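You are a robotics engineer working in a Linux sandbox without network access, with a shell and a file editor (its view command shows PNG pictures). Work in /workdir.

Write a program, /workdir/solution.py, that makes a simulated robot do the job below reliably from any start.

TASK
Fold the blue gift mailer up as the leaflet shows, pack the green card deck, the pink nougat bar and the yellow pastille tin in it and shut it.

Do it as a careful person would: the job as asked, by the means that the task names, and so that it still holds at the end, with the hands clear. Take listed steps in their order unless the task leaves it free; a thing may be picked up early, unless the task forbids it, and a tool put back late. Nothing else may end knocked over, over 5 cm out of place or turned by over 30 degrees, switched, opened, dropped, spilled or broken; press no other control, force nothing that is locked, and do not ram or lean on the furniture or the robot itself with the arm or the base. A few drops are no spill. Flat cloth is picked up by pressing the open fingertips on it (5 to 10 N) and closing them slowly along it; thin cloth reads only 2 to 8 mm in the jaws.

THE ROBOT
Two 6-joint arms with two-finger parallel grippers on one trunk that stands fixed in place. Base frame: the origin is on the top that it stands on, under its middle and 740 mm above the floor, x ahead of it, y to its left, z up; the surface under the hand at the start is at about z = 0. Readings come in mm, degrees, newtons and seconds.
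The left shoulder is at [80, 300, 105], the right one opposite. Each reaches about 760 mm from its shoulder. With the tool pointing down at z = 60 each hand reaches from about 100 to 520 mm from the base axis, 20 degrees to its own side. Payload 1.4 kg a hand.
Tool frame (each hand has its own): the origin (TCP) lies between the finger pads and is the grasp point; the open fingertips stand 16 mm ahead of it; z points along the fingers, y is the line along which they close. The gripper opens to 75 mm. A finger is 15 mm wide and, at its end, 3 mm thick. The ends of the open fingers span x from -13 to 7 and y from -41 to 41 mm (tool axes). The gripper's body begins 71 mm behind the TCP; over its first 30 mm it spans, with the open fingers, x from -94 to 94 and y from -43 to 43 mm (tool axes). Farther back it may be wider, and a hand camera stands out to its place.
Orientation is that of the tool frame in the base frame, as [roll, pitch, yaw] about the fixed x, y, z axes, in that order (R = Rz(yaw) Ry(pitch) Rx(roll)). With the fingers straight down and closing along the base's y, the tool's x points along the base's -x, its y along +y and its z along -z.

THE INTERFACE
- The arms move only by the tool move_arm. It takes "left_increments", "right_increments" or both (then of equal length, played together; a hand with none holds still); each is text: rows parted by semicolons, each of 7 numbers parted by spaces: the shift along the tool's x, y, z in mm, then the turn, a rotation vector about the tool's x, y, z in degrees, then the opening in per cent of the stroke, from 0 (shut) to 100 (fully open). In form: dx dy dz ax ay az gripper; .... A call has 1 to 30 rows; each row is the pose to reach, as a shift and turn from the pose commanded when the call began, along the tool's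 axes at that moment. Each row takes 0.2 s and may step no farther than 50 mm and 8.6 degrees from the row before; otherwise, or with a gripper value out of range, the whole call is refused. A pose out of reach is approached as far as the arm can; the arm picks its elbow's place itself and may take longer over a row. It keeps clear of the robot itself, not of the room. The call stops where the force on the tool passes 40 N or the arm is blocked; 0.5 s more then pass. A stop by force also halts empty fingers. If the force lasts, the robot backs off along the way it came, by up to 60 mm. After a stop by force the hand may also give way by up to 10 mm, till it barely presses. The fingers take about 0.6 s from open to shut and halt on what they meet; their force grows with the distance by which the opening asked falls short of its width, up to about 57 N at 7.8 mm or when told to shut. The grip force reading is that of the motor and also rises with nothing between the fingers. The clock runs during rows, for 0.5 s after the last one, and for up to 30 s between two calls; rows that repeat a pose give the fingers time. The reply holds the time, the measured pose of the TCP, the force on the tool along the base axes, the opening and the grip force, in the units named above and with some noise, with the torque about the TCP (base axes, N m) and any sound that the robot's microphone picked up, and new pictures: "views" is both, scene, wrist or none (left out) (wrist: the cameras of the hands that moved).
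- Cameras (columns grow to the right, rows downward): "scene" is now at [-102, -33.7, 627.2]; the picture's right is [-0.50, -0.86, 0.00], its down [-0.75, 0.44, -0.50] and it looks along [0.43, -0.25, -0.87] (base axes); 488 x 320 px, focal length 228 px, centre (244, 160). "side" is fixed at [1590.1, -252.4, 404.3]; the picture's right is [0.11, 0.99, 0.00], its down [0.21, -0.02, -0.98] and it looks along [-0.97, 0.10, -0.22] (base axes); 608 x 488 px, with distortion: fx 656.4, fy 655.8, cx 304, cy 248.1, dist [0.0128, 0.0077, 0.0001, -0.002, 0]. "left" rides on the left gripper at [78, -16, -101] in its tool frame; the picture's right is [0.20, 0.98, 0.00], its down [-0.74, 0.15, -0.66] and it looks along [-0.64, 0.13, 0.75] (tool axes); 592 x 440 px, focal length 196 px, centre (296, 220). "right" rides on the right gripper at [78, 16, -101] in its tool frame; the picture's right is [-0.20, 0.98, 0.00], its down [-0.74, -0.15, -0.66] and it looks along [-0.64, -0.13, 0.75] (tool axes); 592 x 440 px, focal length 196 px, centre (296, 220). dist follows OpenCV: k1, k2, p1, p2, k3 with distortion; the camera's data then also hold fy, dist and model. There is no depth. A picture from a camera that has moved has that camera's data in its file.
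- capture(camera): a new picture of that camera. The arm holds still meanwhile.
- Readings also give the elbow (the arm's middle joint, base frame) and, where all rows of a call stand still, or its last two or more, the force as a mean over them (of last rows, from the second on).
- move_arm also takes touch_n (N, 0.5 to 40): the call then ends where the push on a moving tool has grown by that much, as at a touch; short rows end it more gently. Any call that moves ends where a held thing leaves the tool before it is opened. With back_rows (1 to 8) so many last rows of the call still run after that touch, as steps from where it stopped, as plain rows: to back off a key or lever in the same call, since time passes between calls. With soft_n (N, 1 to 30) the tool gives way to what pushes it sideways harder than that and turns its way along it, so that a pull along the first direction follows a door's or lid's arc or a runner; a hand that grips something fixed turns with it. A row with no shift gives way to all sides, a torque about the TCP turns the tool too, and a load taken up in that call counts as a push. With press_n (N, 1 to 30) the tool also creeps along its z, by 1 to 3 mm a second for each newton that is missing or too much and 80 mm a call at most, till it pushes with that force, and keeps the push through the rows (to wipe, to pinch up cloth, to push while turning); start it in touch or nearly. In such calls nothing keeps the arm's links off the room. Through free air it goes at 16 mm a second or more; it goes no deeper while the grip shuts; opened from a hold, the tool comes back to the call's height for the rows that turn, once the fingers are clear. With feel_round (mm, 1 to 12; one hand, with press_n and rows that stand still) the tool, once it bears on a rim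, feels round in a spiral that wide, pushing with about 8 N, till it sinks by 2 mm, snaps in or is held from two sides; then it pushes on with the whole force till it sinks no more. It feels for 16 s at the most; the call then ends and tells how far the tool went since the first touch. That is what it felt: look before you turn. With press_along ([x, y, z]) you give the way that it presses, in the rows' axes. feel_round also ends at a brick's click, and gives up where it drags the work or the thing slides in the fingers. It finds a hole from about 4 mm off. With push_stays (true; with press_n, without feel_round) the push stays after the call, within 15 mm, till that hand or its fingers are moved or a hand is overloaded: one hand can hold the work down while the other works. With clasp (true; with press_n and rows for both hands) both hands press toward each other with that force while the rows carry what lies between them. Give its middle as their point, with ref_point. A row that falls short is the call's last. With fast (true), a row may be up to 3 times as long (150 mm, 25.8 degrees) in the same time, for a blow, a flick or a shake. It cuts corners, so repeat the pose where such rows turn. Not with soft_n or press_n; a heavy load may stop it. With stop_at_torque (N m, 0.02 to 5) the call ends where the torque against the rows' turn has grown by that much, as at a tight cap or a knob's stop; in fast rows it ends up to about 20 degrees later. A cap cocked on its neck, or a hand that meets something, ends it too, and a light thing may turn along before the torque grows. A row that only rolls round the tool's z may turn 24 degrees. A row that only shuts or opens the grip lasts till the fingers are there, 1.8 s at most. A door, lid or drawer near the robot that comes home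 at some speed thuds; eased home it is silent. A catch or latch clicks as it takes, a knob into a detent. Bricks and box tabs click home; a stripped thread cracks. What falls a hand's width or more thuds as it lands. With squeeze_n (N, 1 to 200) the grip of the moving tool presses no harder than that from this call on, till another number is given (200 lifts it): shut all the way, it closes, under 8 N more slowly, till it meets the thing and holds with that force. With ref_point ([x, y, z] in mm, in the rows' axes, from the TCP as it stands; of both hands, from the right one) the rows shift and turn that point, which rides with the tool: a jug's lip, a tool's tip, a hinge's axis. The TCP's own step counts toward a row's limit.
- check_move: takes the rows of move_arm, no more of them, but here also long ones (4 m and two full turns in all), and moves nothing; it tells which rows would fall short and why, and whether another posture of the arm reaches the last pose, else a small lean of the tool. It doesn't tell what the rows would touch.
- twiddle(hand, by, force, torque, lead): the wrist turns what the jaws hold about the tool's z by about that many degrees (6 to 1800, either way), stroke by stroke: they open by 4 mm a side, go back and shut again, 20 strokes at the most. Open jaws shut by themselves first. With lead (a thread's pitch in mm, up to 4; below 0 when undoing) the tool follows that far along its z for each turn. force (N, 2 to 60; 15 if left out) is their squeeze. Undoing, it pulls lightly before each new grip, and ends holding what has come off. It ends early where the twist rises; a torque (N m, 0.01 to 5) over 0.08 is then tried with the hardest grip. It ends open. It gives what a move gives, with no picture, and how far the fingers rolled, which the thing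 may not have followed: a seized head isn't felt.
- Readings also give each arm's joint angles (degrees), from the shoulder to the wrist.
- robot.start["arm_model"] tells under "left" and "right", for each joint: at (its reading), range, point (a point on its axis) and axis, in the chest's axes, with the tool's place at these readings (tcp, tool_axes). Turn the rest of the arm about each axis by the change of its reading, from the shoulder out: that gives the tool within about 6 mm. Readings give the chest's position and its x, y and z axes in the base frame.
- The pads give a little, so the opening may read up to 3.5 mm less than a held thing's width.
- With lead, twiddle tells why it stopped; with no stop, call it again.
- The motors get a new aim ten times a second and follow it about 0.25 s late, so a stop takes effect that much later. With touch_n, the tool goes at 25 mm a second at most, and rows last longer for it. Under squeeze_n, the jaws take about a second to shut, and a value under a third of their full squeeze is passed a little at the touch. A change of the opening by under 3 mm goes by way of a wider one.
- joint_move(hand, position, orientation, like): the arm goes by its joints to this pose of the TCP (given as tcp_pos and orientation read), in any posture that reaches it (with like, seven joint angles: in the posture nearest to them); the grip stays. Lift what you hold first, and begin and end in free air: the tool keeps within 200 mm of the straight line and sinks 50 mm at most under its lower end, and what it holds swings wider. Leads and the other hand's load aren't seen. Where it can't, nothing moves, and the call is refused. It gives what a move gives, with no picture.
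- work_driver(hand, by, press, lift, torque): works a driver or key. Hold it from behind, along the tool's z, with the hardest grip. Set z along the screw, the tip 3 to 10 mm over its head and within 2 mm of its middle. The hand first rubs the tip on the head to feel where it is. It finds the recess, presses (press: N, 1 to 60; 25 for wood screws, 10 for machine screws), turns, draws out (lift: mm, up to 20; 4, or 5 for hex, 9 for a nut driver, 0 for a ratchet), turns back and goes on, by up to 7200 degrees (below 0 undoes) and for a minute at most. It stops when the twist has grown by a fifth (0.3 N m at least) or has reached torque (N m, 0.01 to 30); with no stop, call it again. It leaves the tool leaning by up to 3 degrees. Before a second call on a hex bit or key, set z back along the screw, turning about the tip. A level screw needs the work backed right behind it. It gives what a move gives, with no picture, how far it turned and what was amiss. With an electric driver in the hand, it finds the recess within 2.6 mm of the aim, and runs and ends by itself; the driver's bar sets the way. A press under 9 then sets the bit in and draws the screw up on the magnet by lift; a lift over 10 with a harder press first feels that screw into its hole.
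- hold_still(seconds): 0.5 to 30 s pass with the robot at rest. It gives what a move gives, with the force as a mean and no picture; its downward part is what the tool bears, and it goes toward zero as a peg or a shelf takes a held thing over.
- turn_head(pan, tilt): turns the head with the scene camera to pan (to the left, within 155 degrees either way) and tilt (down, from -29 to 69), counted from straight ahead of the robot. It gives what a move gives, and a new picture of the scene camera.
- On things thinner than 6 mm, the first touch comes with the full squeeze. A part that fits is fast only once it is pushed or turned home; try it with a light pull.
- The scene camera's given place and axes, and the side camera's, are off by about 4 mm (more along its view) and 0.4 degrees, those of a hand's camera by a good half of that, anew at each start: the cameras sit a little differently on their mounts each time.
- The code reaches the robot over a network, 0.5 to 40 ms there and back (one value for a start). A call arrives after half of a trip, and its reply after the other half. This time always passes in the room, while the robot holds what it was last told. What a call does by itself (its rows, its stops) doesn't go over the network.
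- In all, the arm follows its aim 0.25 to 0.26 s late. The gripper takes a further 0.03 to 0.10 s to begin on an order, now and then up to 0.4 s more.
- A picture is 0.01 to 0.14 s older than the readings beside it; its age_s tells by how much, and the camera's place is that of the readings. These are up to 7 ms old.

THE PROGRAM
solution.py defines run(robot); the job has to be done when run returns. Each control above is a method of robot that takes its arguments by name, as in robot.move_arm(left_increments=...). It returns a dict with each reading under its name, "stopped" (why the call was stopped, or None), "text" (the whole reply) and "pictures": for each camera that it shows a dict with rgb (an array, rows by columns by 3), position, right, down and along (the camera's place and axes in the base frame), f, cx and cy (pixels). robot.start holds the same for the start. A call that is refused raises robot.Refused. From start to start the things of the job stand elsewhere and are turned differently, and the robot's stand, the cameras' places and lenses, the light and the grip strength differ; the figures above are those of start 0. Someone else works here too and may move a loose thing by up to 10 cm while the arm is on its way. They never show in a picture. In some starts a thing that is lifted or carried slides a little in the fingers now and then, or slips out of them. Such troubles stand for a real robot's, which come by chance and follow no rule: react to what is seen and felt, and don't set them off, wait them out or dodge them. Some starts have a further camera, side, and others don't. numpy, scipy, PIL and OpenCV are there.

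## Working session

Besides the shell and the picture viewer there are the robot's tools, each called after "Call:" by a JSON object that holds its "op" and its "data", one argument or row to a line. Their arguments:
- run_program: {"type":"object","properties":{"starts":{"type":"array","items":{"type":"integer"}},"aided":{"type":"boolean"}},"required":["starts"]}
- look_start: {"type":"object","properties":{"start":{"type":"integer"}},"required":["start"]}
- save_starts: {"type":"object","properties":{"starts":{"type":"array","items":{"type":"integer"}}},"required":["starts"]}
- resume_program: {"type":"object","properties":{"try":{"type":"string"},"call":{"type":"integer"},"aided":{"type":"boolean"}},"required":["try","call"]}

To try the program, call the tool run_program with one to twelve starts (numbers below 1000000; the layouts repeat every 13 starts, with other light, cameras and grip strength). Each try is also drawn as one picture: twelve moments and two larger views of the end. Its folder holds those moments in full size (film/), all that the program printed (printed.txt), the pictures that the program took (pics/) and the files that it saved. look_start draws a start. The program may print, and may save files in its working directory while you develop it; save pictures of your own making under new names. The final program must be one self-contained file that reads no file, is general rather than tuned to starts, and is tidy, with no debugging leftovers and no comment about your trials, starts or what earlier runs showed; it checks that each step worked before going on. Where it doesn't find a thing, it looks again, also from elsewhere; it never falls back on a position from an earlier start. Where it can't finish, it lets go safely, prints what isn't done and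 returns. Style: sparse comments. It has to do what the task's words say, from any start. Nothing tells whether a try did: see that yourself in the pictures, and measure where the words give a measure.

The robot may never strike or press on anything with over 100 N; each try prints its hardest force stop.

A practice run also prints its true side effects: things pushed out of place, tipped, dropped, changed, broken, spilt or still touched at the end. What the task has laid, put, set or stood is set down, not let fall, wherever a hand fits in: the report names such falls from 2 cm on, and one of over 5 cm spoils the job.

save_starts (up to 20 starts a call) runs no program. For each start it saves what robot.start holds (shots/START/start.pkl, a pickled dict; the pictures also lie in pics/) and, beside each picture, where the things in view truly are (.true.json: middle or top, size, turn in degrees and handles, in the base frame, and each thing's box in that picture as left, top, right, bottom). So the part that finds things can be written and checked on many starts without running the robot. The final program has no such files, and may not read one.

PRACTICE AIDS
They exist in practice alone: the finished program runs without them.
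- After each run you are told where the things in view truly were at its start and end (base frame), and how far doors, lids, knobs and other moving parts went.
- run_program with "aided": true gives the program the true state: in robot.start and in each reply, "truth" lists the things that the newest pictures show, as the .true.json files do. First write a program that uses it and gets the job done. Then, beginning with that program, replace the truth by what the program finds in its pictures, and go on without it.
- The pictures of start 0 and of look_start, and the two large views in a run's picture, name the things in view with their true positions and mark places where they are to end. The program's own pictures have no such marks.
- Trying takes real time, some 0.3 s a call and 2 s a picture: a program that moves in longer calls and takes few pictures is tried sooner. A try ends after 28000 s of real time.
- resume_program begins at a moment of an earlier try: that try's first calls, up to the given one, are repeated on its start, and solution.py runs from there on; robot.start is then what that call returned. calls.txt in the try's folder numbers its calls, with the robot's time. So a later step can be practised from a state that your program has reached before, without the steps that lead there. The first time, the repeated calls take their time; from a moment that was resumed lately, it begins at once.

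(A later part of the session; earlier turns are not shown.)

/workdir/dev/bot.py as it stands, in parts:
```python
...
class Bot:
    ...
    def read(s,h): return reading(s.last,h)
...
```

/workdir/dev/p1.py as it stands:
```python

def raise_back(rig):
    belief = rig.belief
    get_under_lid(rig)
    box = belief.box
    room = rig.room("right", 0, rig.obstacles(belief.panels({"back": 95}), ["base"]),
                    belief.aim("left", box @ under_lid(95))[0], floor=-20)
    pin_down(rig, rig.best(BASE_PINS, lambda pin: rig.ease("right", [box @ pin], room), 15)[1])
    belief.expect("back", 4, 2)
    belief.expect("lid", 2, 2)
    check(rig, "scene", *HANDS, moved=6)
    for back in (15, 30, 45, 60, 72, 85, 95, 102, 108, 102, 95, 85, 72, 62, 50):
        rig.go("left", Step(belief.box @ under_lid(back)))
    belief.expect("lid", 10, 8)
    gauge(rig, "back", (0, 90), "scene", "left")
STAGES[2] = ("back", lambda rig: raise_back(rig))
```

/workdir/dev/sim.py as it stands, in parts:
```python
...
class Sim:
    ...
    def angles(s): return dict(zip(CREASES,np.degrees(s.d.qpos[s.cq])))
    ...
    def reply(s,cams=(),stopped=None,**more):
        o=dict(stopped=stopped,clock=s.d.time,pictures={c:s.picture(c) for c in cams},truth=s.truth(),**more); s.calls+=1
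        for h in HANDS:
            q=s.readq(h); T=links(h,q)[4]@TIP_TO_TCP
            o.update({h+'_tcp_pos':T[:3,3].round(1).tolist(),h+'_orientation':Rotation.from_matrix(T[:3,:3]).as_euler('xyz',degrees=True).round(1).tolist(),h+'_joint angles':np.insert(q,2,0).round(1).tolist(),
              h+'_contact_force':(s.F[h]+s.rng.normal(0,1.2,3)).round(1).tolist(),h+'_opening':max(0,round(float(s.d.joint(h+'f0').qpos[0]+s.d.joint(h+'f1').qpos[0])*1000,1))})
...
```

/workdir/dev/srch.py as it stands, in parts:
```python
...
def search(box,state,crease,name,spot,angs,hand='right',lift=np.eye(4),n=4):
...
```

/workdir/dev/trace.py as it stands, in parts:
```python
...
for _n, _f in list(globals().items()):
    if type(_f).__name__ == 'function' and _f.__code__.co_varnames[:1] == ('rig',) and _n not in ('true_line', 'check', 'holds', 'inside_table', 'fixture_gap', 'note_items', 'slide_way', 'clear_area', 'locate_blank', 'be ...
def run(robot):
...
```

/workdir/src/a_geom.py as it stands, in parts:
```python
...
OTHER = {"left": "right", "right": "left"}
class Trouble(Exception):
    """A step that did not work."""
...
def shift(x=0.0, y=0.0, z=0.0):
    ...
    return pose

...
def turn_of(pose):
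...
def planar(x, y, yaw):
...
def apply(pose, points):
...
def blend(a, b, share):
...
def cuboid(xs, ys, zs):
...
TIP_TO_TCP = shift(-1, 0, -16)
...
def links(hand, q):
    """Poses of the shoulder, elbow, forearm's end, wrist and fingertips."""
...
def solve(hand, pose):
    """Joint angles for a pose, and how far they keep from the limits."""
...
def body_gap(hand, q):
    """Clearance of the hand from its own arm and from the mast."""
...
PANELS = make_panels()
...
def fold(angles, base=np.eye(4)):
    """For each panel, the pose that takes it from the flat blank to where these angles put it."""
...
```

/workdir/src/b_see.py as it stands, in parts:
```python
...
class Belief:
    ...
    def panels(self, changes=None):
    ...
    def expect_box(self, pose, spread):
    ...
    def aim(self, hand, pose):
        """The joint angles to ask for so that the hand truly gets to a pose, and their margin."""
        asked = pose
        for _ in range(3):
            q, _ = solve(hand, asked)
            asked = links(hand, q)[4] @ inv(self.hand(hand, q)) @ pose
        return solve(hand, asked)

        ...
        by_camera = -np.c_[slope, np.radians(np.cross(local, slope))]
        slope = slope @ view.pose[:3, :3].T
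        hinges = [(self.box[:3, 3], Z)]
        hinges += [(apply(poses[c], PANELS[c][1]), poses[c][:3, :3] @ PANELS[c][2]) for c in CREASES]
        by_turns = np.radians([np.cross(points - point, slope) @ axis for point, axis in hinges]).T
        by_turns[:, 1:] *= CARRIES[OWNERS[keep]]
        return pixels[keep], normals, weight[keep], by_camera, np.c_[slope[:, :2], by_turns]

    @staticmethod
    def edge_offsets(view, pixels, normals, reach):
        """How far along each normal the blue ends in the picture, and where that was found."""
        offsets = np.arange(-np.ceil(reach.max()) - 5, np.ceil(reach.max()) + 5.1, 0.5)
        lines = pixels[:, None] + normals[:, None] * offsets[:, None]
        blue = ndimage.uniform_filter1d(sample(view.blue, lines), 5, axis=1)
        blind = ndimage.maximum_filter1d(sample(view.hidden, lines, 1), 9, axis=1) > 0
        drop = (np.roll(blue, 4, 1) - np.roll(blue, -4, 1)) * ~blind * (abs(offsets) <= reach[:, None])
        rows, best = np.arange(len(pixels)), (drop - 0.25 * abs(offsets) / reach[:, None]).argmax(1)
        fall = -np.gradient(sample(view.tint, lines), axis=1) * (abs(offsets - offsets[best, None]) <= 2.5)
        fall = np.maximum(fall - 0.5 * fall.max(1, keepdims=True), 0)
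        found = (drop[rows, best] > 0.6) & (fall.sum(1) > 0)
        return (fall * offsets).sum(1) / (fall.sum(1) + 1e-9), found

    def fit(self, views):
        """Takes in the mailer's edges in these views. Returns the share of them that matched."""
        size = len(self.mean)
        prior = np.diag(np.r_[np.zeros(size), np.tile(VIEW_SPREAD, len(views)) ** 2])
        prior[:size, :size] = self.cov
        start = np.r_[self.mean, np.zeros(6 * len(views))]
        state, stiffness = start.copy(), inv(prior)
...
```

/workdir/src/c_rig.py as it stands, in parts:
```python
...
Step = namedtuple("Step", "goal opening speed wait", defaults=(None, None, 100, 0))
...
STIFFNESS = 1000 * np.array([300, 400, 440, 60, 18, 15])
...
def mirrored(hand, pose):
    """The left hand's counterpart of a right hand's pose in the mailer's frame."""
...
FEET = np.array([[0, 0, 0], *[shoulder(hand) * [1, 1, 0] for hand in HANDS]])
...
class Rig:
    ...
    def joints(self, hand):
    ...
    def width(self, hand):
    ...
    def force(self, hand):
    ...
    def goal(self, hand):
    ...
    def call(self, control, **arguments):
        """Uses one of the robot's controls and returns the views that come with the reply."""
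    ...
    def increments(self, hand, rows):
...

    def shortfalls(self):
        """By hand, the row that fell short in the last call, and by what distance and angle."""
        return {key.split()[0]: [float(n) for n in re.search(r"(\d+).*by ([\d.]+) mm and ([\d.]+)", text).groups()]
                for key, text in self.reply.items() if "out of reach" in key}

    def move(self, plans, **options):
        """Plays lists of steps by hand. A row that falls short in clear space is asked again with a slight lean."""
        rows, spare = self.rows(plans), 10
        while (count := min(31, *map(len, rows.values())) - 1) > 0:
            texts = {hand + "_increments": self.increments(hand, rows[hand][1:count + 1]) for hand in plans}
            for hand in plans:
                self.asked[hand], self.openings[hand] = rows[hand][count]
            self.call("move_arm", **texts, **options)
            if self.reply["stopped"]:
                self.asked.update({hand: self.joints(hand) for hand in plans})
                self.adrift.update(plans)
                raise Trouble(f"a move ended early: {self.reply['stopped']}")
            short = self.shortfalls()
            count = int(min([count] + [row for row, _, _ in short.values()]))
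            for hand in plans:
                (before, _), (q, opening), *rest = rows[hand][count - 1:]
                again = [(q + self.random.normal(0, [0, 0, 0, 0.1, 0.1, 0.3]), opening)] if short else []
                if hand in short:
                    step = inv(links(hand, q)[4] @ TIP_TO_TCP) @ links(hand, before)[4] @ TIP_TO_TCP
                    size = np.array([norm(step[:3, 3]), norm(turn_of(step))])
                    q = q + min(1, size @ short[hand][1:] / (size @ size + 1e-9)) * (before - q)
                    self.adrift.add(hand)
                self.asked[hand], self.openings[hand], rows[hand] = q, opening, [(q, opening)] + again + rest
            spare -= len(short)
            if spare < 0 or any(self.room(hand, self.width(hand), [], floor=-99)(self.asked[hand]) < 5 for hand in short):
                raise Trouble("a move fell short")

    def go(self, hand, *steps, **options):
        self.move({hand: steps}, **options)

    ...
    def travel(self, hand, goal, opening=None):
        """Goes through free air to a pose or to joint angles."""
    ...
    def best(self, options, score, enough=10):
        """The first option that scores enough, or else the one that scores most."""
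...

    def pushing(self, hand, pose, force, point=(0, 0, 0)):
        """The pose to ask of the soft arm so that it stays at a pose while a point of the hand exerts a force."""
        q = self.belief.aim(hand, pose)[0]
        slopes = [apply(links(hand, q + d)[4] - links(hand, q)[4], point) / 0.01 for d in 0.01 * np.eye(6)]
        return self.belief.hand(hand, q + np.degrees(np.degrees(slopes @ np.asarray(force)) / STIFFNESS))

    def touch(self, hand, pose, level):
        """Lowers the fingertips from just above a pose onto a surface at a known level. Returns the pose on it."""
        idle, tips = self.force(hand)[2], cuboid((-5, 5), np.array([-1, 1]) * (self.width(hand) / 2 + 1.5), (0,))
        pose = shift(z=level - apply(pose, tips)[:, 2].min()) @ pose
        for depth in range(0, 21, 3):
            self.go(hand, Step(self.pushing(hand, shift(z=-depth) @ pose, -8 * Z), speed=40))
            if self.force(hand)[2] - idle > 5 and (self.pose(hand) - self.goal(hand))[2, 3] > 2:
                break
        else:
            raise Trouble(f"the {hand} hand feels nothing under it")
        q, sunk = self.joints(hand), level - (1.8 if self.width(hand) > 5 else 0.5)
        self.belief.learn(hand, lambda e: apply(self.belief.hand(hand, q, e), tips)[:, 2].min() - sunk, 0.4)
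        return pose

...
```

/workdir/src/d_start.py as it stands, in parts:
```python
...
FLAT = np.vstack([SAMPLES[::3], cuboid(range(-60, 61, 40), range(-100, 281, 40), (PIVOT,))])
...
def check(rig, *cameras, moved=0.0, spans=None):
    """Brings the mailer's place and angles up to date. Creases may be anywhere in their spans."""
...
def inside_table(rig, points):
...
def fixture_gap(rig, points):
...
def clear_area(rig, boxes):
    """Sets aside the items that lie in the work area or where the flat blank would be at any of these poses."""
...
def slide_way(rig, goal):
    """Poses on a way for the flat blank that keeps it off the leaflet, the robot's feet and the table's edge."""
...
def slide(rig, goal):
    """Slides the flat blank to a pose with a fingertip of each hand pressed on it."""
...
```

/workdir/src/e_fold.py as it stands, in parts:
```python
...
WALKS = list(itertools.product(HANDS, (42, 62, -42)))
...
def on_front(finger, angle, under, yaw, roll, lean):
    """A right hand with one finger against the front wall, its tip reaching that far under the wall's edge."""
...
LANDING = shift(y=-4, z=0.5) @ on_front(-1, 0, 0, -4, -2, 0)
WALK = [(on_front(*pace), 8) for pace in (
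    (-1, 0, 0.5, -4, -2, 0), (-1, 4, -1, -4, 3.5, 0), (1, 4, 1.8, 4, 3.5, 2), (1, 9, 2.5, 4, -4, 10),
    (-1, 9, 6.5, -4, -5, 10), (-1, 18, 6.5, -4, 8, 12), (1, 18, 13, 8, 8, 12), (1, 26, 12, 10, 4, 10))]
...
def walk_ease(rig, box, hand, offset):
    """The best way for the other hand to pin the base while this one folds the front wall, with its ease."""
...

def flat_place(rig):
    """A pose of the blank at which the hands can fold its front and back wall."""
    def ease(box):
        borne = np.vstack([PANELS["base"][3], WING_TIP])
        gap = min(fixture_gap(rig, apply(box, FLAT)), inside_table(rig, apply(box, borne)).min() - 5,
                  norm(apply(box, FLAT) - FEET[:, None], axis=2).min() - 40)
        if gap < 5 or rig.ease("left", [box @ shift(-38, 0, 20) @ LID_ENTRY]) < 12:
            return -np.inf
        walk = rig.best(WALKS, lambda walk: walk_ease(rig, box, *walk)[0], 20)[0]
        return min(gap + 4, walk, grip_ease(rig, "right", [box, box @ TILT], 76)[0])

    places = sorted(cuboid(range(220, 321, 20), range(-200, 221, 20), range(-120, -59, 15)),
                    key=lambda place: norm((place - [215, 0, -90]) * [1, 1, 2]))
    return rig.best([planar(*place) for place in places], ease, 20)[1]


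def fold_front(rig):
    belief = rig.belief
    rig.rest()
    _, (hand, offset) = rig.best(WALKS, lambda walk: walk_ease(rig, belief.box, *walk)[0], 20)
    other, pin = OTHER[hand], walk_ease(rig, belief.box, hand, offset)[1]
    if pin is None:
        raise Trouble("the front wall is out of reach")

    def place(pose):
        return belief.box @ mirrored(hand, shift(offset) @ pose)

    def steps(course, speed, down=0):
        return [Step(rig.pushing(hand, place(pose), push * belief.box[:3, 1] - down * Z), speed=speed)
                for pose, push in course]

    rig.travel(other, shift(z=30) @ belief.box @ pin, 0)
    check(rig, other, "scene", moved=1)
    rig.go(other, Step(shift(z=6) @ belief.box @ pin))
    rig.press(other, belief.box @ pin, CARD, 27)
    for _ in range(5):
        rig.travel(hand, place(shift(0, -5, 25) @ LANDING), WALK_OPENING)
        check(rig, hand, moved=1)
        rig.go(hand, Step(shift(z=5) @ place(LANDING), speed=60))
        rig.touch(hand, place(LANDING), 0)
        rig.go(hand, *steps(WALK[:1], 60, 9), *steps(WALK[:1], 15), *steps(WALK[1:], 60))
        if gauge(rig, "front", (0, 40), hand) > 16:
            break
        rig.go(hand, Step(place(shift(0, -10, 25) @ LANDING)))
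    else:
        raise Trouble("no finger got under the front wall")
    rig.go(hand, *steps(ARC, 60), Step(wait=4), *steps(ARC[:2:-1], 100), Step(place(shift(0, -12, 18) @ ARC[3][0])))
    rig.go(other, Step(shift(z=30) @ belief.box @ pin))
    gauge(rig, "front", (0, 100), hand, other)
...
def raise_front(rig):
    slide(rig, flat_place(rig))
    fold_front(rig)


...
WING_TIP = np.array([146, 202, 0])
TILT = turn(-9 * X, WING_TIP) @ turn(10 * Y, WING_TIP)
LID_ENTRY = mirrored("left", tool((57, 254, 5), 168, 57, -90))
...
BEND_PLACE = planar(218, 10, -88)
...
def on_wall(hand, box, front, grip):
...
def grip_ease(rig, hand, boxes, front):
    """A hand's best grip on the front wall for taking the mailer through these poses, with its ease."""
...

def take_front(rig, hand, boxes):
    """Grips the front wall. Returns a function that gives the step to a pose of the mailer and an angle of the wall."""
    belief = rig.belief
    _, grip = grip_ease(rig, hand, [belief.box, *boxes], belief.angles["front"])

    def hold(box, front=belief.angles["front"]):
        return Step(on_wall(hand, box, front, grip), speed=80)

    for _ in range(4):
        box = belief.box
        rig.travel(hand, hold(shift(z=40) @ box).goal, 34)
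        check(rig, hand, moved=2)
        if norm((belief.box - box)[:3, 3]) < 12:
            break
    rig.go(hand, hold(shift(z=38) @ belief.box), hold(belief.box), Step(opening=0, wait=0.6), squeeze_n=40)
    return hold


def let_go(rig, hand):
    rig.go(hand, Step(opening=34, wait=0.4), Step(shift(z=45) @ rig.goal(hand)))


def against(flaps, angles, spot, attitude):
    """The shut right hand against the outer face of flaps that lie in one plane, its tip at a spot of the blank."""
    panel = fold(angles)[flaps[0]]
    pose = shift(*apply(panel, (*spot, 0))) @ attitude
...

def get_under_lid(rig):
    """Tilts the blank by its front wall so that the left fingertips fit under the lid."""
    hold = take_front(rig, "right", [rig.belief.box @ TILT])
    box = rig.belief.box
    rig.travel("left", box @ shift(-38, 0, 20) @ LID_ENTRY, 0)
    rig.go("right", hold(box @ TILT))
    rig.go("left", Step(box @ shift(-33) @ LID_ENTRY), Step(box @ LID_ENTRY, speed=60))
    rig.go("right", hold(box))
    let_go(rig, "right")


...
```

```bash
cd /workdir && python - <<'E'
p='src/c_rig.py'; s=open(p).read()
a=s.index('    def shortfalls(self'); b=s.index('    def go(self')
s=s[:a]+'''    def move(self, plans, **options):
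        """Plays lists of steps by hand. A row that falls short in clear space is asked again with a slight lean."""
        rows, spare = self.rows(plans), 10
        while (count := min(31, *map(len, rows.values())) - 1) > 0:
            texts = {hand + "_increments": self.increments(hand, rows[hand][1:count + 1]) for hand in plans}
            for hand in plans:
                self.asked[hand], self.openings[hand] = rows[hand][count]
            self.call("move_arm", **texts, **options)
            short = {key.split()[0]: int(re.search(r"\\d+", text)[0])
                     for key, text in self.reply.items() if "out of reach" in key}
            for hand in plans:
                rows[hand] = rows[hand][min([count, *short.values()]):]
                self.asked[hand], self.openings[hand] = rows[hand][0]
                if self.reply["stopped"] or hand in short:
                    self.asked[hand] = self.joints(hand) - self.give(
                        hand, self.joints(hand), self.force(hand), self.reply[hand + "_wrist_torque"], TIP_TO_TCP)
                    self.adrift.add(hand)
            spare -= len(short)
            if self.reply["stopped"] or spare < 0 or any(
                    self.room(hand, self.width(hand), [], floor=-99)(rows[hand][0][0]) < 5 for hand in short):
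                raise Trouble(f"a move ended early: {self.reply['stopped'] or 'out of reach'}")
            for hand in plans if short else ():
                q, opening = rows[hand][0]
                leaning = q + self.random.normal(0, [0, 0, 0, 0.1, 0.1, 0.3])
                rows[hand][:1] = [(via, opening) for via in np.linspace(self.asked[hand], leaning, 3)]

'''+s[b:]
a=s.index('    def pushing(self'); b=s.index('    def touch(self')
s=s[:a]+'''    @staticmethod
    def give(hand, q, force, torque=(0, 0, 0), point=np.eye(4)):
        """How far the soft joints give under a force and a torque at a point of the hand."""
        here, *nudged = [links(hand, q + d)[4] @ point for d in 0.01 * np.eye(7, 6, -1)]
        work = [np.degrees((pose - here)[:3, 3] @ force) + 1000 * turn_of(pose @ inv(here)) @ torque for pose in nudged]
        return np.degrees(work) / 0.01 / STIFFNESS

    def pushing(self, hand, pose, force):
        """The pose to ask of the soft arm so that it stays at a pose while it exerts a force."""
        q = self.belief.aim(hand, pose)[0]
        return self.belief.hand(hand, q + self.give(hand, q, force))

'''+s[b:]
open(p,'w').write(s)

p='src/e_fold.py'; s=open(p).read()
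a=s.index('WALK = [(on_front'); b=s.index('ARC = ')
s=s[:a]+'''WALK = [(on_front(*pace), 9) for pace in (
    (-1, 0, 0.5, -4, -2, 0), (-1, 1.2, 0, -4, -2, 0), (-1, 3, 0, -4, 3.5, 0), (1, 3, 2.8, 4, 3.5, 0),
    (1, 6, 2.8, 4, -4.5, 3), (-1, 6, 6.3, -4, -4.5, 5), (-1, 13, 6.3, -4, 9, 8), (1, 13, 13, 6, 9, 10),
    (1, 26, 12, 10, 4, 10))]
'''+s[b:]
a=s.index('def flat_place('); b=s.index('def fold_front(')
s=s[:a]+'''PLACES = [planar(*place) for place in cuboid(range(200, 341, 20), range(-200, 261, 20), range(-120, -59, 15))]


def flat_ease(rig, box, borne):
    """How well the blank keeps off the leaflet and the robot's feet, with these points of it on the table."""
    points = apply(box, FLAT)
    return min(fixture_gap(rig, points), inside_table(rig, apply(box, borne)).min() - 5,
               norm(points - FEET[:, None], axis=2).min() - 45)


def way_length(a, b):
    return norm([*(a - b)[:2, 3], 2 * turn_of(inv(a) @ b)[2]])


def front_place(rig, near):
    """A pose of the blank at which the hands have room to fold its front wall."""
    def appeal(box):
        arms = [(hand, *solve(hand, box @ mirrored(hand, shift(offset) @ LANDING))) for hand, offset in WALKS]
        room = max(min(body_gap(hand, q), 8 * margin, 55) for hand, q, margin in arms)
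        return room - way_length(box, near) / 10 - way_length(box, rig.belief.box) / 20

    def ease(box):
        walk = rig.best(WALKS, lambda walk: walk_ease(rig, box, *walk)[0], 15)[0]
        return min(flat_ease(rig, box, PANELS["back"][3]), walk, grip_ease(rig, "right", [box, near, near @ TILT], 76)[0])

    places = [box for box in PLACES if flat_ease(rig, box, PANELS["back"][3]) > 5]
    return rig.best(sorted(places, key=appeal, reverse=True)[:80], ease, 15)[1]


'''+s[b:]
a=s.index('    _, (hand, offset) = rig.best(WALKS'); b=s.index('    other, pin = OTHER')
s=s[:a]+'''    walks = sorted(WALKS, key=lambda walk: -body_gap(
        walk[0], belief.aim(walk[0], belief.box @ mirrored(walk[0], shift(walk[1]) @ LANDING))[0]))
    _, (hand, offset) = rig.best(walks, lambda walk: walk_ease(rig, belief.box, *walk)[0], 12)
'''+s[b:]
s=s.replace('CARD, 27)','CARD, 32)').replace('    for _ in range(5):\n        rig.travel(hand, place(shift(0, -5, 25)','    for _ in range(3):\n        rig.travel(hand, place(shift(0, -5, 25)')
s=s.replace('def steps(course, speed, down=0):','def steps(course, speed, down=0, wait=0):').replace('- down * Z), speed=speed)','- down * Z), None, speed, wait)')
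s=s.replace('*steps(WALK[:1], 15), *steps(WALK[1:], 60))','*steps(WALK[:2], 10), *steps(WALK[2:], 60, wait=0.2))')
s=s.replace('''    slide(rig, flat_place(rig))
''','''    later = lid_place(rig)
    place = front_place(rig, later)
    clear_area(rig, slide_way(rig, place) + [blend(place, later, 0.5), later])
    slide(rig, place)
''')
s=s.replace('''def get_under_lid(rig):
    """Tilts the blank by its front wall so that the left fingertips fit under the lid."""
    hold = take_front(rig, "right", [rig.belief.box @ TILT])
    box = rig.belief.box
''','''def lid_place(rig):
    """A pose of the blank at which the left hand can get under the lid."""
    def ease(box):
        gap = flat_ease(rig, box, np.vstack([PANELS["base"][3], WING_TIP]))
        entry = rig.ease("left", [box @ shift(-38, 0, 20) @ LID_ENTRY]) if gap > 5 else -np.inf
        return min(gap + 4, entry, grip_ease(rig, "right", [box, box @ TILT], 76)[0]) if entry > 0 else entry

    return rig.best(sorted(PLACES, key=lambda box: way_length(box, BEND_PLACE)), ease, 20)[1]


def bring(rig, hand, place, later=()):
    """Takes the mailer by its front wall to a place and keeps hold of it."""
    hold = take_front(rig, hand, [place, *later])
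    rig.go(hand, *map(hold, slide_way(rig, place)[4::4]))
    rig.belief.expect_box(place, 5)
    check(rig, "scene", hand)
    return holding(rig, hand)


def get_under_lid(rig):
    """Tilts the blank by its front wall so that the left fingertips fit under the lid."""
    place = lid_place(rig)
    hold = bring(rig, "right", place, [place @ TILT])
    box = rig.belief.box
''')
a=s.index('def take_front('); b=s.index('def let_go(')
s=s[:a]+'''def take_front(rig, hand, boxes):
    """Grips the front wall so that the hand can take the mailer through these poses."""
    belief = rig.belief
    _, grip = grip_ease(rig, hand, [belief.box, *boxes], belief.angles["front"])

    def over(height):
        return shift(z=height) @ on_wall(hand, belief.box, belief.angles["front"], grip)

    for _ in range(4):
        box = belief.box
        rig.travel(hand, over(40), 34)
        check(rig, hand, moved=2)
        if norm((belief.box - box)[:3, 3]) < 12:
            break
    rig.go(hand, Step(over(38)), Step(over(0), speed=80), Step(opening=0, wait=0.6), squeeze_n=40)
    return holding(rig, hand)


def holding(rig, hand):
    """For a hand that grips the front wall, a function that gives its step to a pose of the mailer and a wall angle."""
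    grip = inv(rig.belief.panels()["front"]) @ rig.goal(hand)
    return lambda box, front=rig.belief.angles["front"]: Step(fold({"front": front}, box)["front"] @ grip, speed=80)


'''+s[b:]
open(p,'w').write(s)
E
sed -i "s/'let_go', 'pin_down')/'let_go', 'pin_down', 'holding')/" dev/trace.py
(./rs 3 1 2 x="'dev/p1.py'" >/dev/null 2>tmp/e3 & ./rs 4 0 2 x="'dev/p1.py'" > /dev/null 2>tmp/e11; wait); cat tmp/e3 tmp/e11 | tail -5; for s in 3 4; do ./so $s 1 80 170 | grep "place\|FAIL\|^end\|done"; done
```

```text
> lid_place call 30 t42
< lid_place [200. 20. 0. -75.]
> front_place [200. 20. 0. -75.] call 30 t42
< front_place [220. 120. 0. -120.]
== done 1 call 81 t139 cpu21
 > lid_place call 81 t139
 < lid_place [200. 20. 0. -75.]
== done 2 call 117 t185 cpu8
end t185.2 {} box [201.5 15. -78.4] t0 l[1.7 2.8 1.2] r[-1.1 1.9 -0.4] F 73/72 B 31/31 L 11/11
> lid_place call 23 t47
< lid_place [240. 260. 0. -90.]
> front_place [240. 260. 0. -90.] call 23 t47
< front_place [280. 260. 0. -60.]
FAILED ['run:66', 'raise_front:114', 'fold_front:79'] Trouble('the front wall is out of reach')
end t124.0 {} box [276.2 261.2 -62.2] t0
```

```bash
cd /workdir; wc src/*.py; cat src/e_fold.py
```

```text
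  212  1184  8105 src/a_geom.py
  417  2587 21604 src/b_see.py
  298  1944 15647 src/c_rig.py
  306  1677 14226 src/d_start.py
  258  1630 12420 src/e_fold.py
  101   549  4355 src/f_sides.py
   21    89   811 src/h_run.py
 1613  9660 77168 total


# ---------------------------------------------------------------- the front wall

PINS = [tool((x, 38, CARD + 3), azimuth, lean, spin) for x, lean in ((-15, 30), (-35, 20), (-35, 40))
        for spin in (90, 135, 45) for azimuth in (0, -25)]
WALKS = list(itertools.product(HANDS, (42, 62, -42)))
WALK_OPENING = 44


def on_front(finger, angle, under, yaw, roll, lean):
    """A right hand with one finger against the front wall, its tip reaching that far under the wall's edge."""
    pose = turn(yaw * Z) @ turn(roll * Y) @ tool((0, 0, 0), 90, lean)
    radius, under = (73, under) if angle + lean < 90 else (73 - under, 0)
    point = apply(fold({"front": angle})["front"], (23 * finger, -54 - radius, 0))
    return shift(*point) @ pose @ shift(-5, -finger * (WALK_OPENING / 2 + 1), under)


# Poses and pushes by which the fingertips lift the wall's edge by friction, in turns, and then fold the wall.
LANDING = shift(y=-4, z=0.5) @ on_front(-1, 0, 0, -4, -2, 0)
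WALK = [(on_front(*pace), 9) for pace in (
    (-1, 0, 0.5, -4, -2, 0), (-1, 1.2, 0, -4, -2, 0), (-1, 3, 0, -4, 3.5, 0), (1, 3, 2.8, 4, 3.5, 0),
    (1, 6, 2.8, 4, -4.5, 3), (-1, 6, 6.3, -4, -4.5, 5), (-1, 13, 6.3, -4, 9, 8), (1, 13, 13, 6, 9, 10),
    (1, 26, 12, 10, 4, 10))]
ARC = [(on_front(1, angle, 12, np.interp(angle, (26, 90), (10, 0)), 0, np.interp(angle, (80, 120), (10, 3))),
        np.interp(angle, (26, 70), (7, 2))) for angle in np.linspace(36, 139, 11)]


def walk_ease(rig, box, hand, offset):
    """The best way for the other hand to pin the base while this one folds the front wall, with its ease."""
    poses = [box @ mirrored(hand, shift(offset) @ pose) for pose, _ in ARC[::-2] + [(shift(z=25) @ LANDING, 0)] + WALK]
    ease = rig.ease(hand, poses, rig.room(hand, WALK_OPENING, rig.fixtures, REST, floor=-20))
    if ease < 0:
        return ease - 20, None
    wall = [slab(fold({"front": 137}, box)["front"], PANELS["front"][3])] + rig.fixtures
    rooms = [rig.room(OTHER[hand], 0, wall, rig.belief.aim(hand, pose)[0], floor=-20) for pose in poses[:7:3]]
    room, pin = rig.best([mirrored(hand, pin) for pin in PINS], lambda pin: rig.ease(
        OTHER[hand], [shift(z=z) @ box @ pin for z in (0, 30)], lambda q: min(room(q) for room in rooms)), 20)
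    return min(ease, room), pin


PLACES = [planar(*place) for place in cuboid(range(200, 341, 20), range(-200, 261, 20), range(-120, -59, 15))]


def flat_ease(rig, box, borne):
    """How well the blank keeps off the leaflet and the robot's feet, with these points of it on the table."""
    points = apply(box, FLAT)
    return min(fixture_gap(rig, points), inside_table(rig, apply(box, borne)).min() - 5,
               norm(points - FEET[:, None], axis=2).min() - 45)


def way_length(a, b):
    return norm([*(a - b)[:2, 3], 2 * turn_of(inv(a) @ b)[2]])


def front_place(rig, near):
    """A pose of the blank at which the hands have room to fold its front wall."""
    def appeal(box):
        arms = [(hand, *solve(hand, box @ mirrored(hand, shift(offset) @ LANDING))) for hand, offset in WALKS]
        room = max(min(body_gap(hand, q), 8 * margin, 55) for hand, q, margin in arms)
        return room - way_length(box, near) / 10 - way_length(box, rig.belief.box) / 20

    def ease(box):
        walk = rig.best(WALKS, lambda walk: walk_ease(rig, box, *walk)[0], 15)[0]
        return min(flat_ease(rig, box, PANELS["back"][3]), walk, grip_ease(rig, "right", [box, near, near @ TILT], 76)[0])

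    places = [box for box in PLACES if flat_ease(rig, box, PANELS["back"][3]) > 5]
    return rig.best(sorted(places, key=appeal, reverse=True)[:80], ease, 15)[1]


def fold_front(rig):
    belief = rig.belief
    rig.rest()
    walks = sorted(WALKS, key=lambda walk: -body_gap(
        walk[0], belief.aim(walk[0], belief.box @ mirrored(walk[0], shift(walk[1]) @ LANDING))[0]))
    _, (hand, offset) = rig.best(walks, lambda walk: walk_ease(rig, belief.box, *walk)[0], 12)
    other, pin = OTHER[hand], walk_ease(rig, belief.box, hand, offset)[1]
    if pin is None:
        raise Trouble("the front wall is out of reach")

    def place(pose):
        return belief.box @ mirrored(hand, shift(offset) @ pose)

    def steps(course, speed, down=0, wait=0):
        return [Step(rig.pushing(hand, place(pose), push * belief.box[:3, 1] - down * Z), None, speed, wait)
                for pose, push in course]

    rig.travel(other, shift(z=30) @ belief.box @ pin, 0)
    check(rig, other, "scene", moved=1)
    rig.go(other, Step(shift(z=6) @ belief.box @ pin))
    rig.press(other, belief.box @ pin, CARD, 32)
    for _ in range(3):
        rig.travel(hand, place(shift(0, -5, 25) @ LANDING), WALK_OPENING)
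        check(rig, hand, moved=1)
        rig.go(hand, Step(shift(z=5) @ place(LANDING), speed=60))
        rig.touch(hand, place(LANDING), 0)
        rig.go(hand, *steps(WALK[:1], 60, 9), *steps(WALK[:2], 10), *steps(WALK[2:], 60, wait=0.2))
        if gauge(rig, "front", (0, 40), hand) > 16:
            break
        rig.go(hand, Step(place(shift(0, -10, 25) @ LANDING)))
    else:
        raise Trouble("no finger got under the front wall")
    rig.go(hand, *steps(ARC, 60), Step(wait=4), *steps(ARC[:2:-1], 100), Step(place(shift(0, -12, 18) @ ARC[3][0])))
    rig.go(other, Step(shift(z=30) @ belief.box @ pin))
    gauge(rig, "front", (0, 100), hand, other)
    rig.rest()


def raise_front(rig):
    later = lid_place(rig)
    place = front_place(rig, later)
    clear_area(rig, slide_way(rig, place) + [blend(place, later, 0.5), later])
    slide(rig, place)
    fold_front(rig)


# ---------------------------------------------------------------- the back wall

WING_TIP = np.array([146, 202, 0])
TILT = turn(-9 * X, WING_TIP) @ turn(10 * Y, WING_TIP)
LID_ENTRY = mirrored("left", tool((57, 254, 5), 168, 57, -90))
FRONT_GRIPS = [tool((x, -54, 50), 180, lean, spin) for x, lean in ((55, 30), (55, 10), (45, -15), (-30, -10))
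               for spin in (180, 0)]
BASE_PINS = [tool((45, -12, CARD), azimuth, lean, spin) for lean in (25, 10) for azimuth in (180, 150)
             for spin in (180, 0)]
SIDE_PIN = tool((215, 30, CARD), 90, 0, 180)
BEND_PLACE = planar(218, 10, -88)
FINGER_EDGES = np.array([(x, side * thick, z) for a, b in zip(FINGER, FINGER[1:4])
                         for z, low, thick in np.linspace(a, b, 12) for x in (low, 5) for side in (1, -1)])


def on_wall(hand, box, front, grip):
    return box @ turn((90 - front) * X, PANELS["front"][1]) @ mirrored(hand, grip)


def grip_ease(rig, hand, boxes, front):
    """A hand's best grip on the front wall for taking the mailer through these poses, with its ease."""
    clearance = rig.room(hand, 30, rig.fixtures, REST)
    boxes = [*boxes, shift(z=40) @ boxes[0]]
    return rig.best(FRONT_GRIPS, lambda grip: rig.ease(hand, [on_wall(hand, box, front, grip) for box in boxes],
                                                       clearance), 20)


def take_front(rig, hand, boxes):
    """Grips the front wall so that the hand can take the mailer through these poses."""
    belief = rig.belief
    _, grip = grip_ease(rig, hand, [belief.box, *boxes], belief.angles["front"])

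    def over(height):
        return shift(z=height) @ on_wall(hand, belief.box, belief.angles["front"], grip)

    for _ in range(4):
        box = belief.box
        rig.travel(hand, over(40), 34)
        check(rig, hand, moved=2)
        if norm((belief.box - box)[:3, 3]) < 12:
            break
    rig.go(hand, Step(over(38)), Step(over(0), speed=80), Step(opening=0, wait=0.6), squeeze_n=40)
    return holding(rig, hand)


def holding(rig, hand):
    """For a hand that grips the front wall, a function that gives its step to a pose of the mailer and a wall angle."""
    grip = inv(rig.belief.panels()["front"]) @ rig.goal(hand)
    return lambda box, front=rig.belief.angles["front"]: Step(fold({"front": front}, box)["front"] @ grip, speed=80)


def let_go(rig, hand):
    rig.go(hand, Step(opening=34, wait=0.4), Step(shift(z=45) @ rig.goal(hand)))


def against(flaps, angles, spot, attitude):
    """The shut right hand against the outer face of flaps that lie in one plane, its tip at a spot of the blank."""
    panel = fold(angles)[flaps[0]]
    pose = shift(*apply(panel, (*spot, 0))) @ attitude
    points = apply(inv(panel) @ pose, FINGER_EDGES)
    over = np.any([(abs(points - middle[:3, 3]) < half + 2)[:, :2].all(1)
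                   for name, middle, half in STRIPS if name in flaps], 0)
    return shift(*-points[over, 2].max() * panel[:3, 2]) @ pose


def under_lid(back, along=250):
    """The left hand bearing the lid's edge, and with it the back wall, at this angle."""
    slant, skew, depth = (np.interp(back, (0, 30, 60, 85, 95, 108, 139), values) for values in (
        (-12, -12, 10, 40, 50, 45, 45), (33, 22, 33, 35, 30, -20, -35), (28, 28, 28, 28, 28, 18, 18)))
    attitude = tool((0, 0, 0), 180 + slant, 90 - skew, -90)
    spot = (80, along) + depth * attitude[:2, 2]
    return mirrored("left", against(("lid", "tuck"), {"back": back}, spot, turn(back * X) @ attitude))


def lid_place(rig):
    """A pose of the blank at which the left hand can get under the lid."""
    def ease(box):
        gap = flat_ease(rig, box, np.vstack([PANELS["base"][3], WING_TIP]))
        entry = rig.ease("left", [box @ shift(-38, 0, 20) @ LID_ENTRY]) if gap > 5 else -np.inf
        return min(gap + 4, entry, grip_ease(rig, "right", [box, box @ TILT], 76)[0]) if entry > 0 else entry

    return rig.best(sorted(PLACES, key=lambda box: way_length(box, BEND_PLACE)), ease, 20)[1]


def bring(rig, hand, place, later=()):
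    """Takes the mailer by its front wall to a place and keeps hold of it."""
    hold = take_front(rig, hand, [place, *later])
    rig.go(hand, *map(hold, slide_way(rig, place)[4::4]))
    rig.belief.expect_box(place, 5)
    check(rig, "scene", hand)
    return holding(rig, hand)


def get_under_lid(rig):
    """Tilts the blank by its front wall so that the left fingertips fit under the lid."""
    place = lid_place(rig)
    hold = bring(rig, "right", place, [place @ TILT])
    box = rig.belief.box
    rig.travel("left", box @ shift(-38, 0, 20) @ LID_ENTRY, 0)
    rig.go("right", hold(box @ TILT))
    rig.go("left", Step(box @ shift(-33) @ LID_ENTRY), Step(box @ LID_ENTRY, speed=60))
    rig.go("right", hold(box))
    let_go(rig, "right")


def pin_down(rig, pin):
    rig.travel("right", shift(z=25) @ rig.belief.box @ pin, 0)
    rig.go("right", Step(shift(z=6) @ rig.belief.box @ pin))
    rig.press("right", rig.belief.box @ pin, CARD, 22)


def raise_back(rig):
    """Raises the back wall, takes the mailer to where there is room and bends the wall well past upright."""
    belief = rig.belief
    get_under_lid(rig)
    box = belief.box
    room = rig.room("right", 0, rig.obstacles(belief.panels({"back": 95}), ["base"]),
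                    belief.aim("left", box @ under_lid(95))[0], floor=-20)
    pin_down(rig, rig.best(BASE_PINS, lambda pin: rig.ease("right", [box @ pin], room), 15)[1])
    belief.expect("back", 4, 2)
    belief.expect("lid", 2, 2)
    check(rig, "scene", *HANDS, moved=6)
    rig.go("left", *[Step(belief.box @ under_lid(back)) for back in (15, 30, 45, 60, 72, 85, 95, 85, 72, 62)])
    if gauge(rig, "back", (0, 90), "scene", "left") < 50:
        raise Trouble("the lid slipped off the finger")
    rig.go("right", Step(shift(z=30) @ rig.pose("right")))
    hold = take_front(rig, "right", [BEND_PLACE])
    places = [blend(belief.box, BEND_PLACE, share) for share in np.linspace(0, 1, 4)]
    rig.move({"left": [Step(place @ under_lid(62)) for place in places], "right": [hold(place) for place in places]})
    let_go(rig, "right")
    belief.expect_box(BEND_PLACE, 4)
    pin_down(rig, SIDE_PIN)
    if gauge(rig, "back", (0, 90), "scene", *HANDS) < 50:
        raise Trouble("the lid slipped off the finger")
    course = [(back, 250) for back in (72, 85, 95, 102, 108)] + [(back, 154) for back in (108, 120, 130, 140)]
    rig.go("left", *[Step(belief.box @ under_lid(*pace), speed=80) for pace in course], Step(wait=4),
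           *[Step(belief.box @ under_lid(*pace)) for pace in course[-2:-5:-1]],
           Step(belief.box @ shift(-100, 25, 20) @ under_lid(108, 154), speed=60))
    rig.go("right", Step(shift(z=30) @ rig.pose("right")))
    belief.expect("lid", 0, 5)
    if gauge(rig, "back", (0, 100), "scene", *HANDS) < 60:
        raise Trouble("the back wall does not stay up")
```

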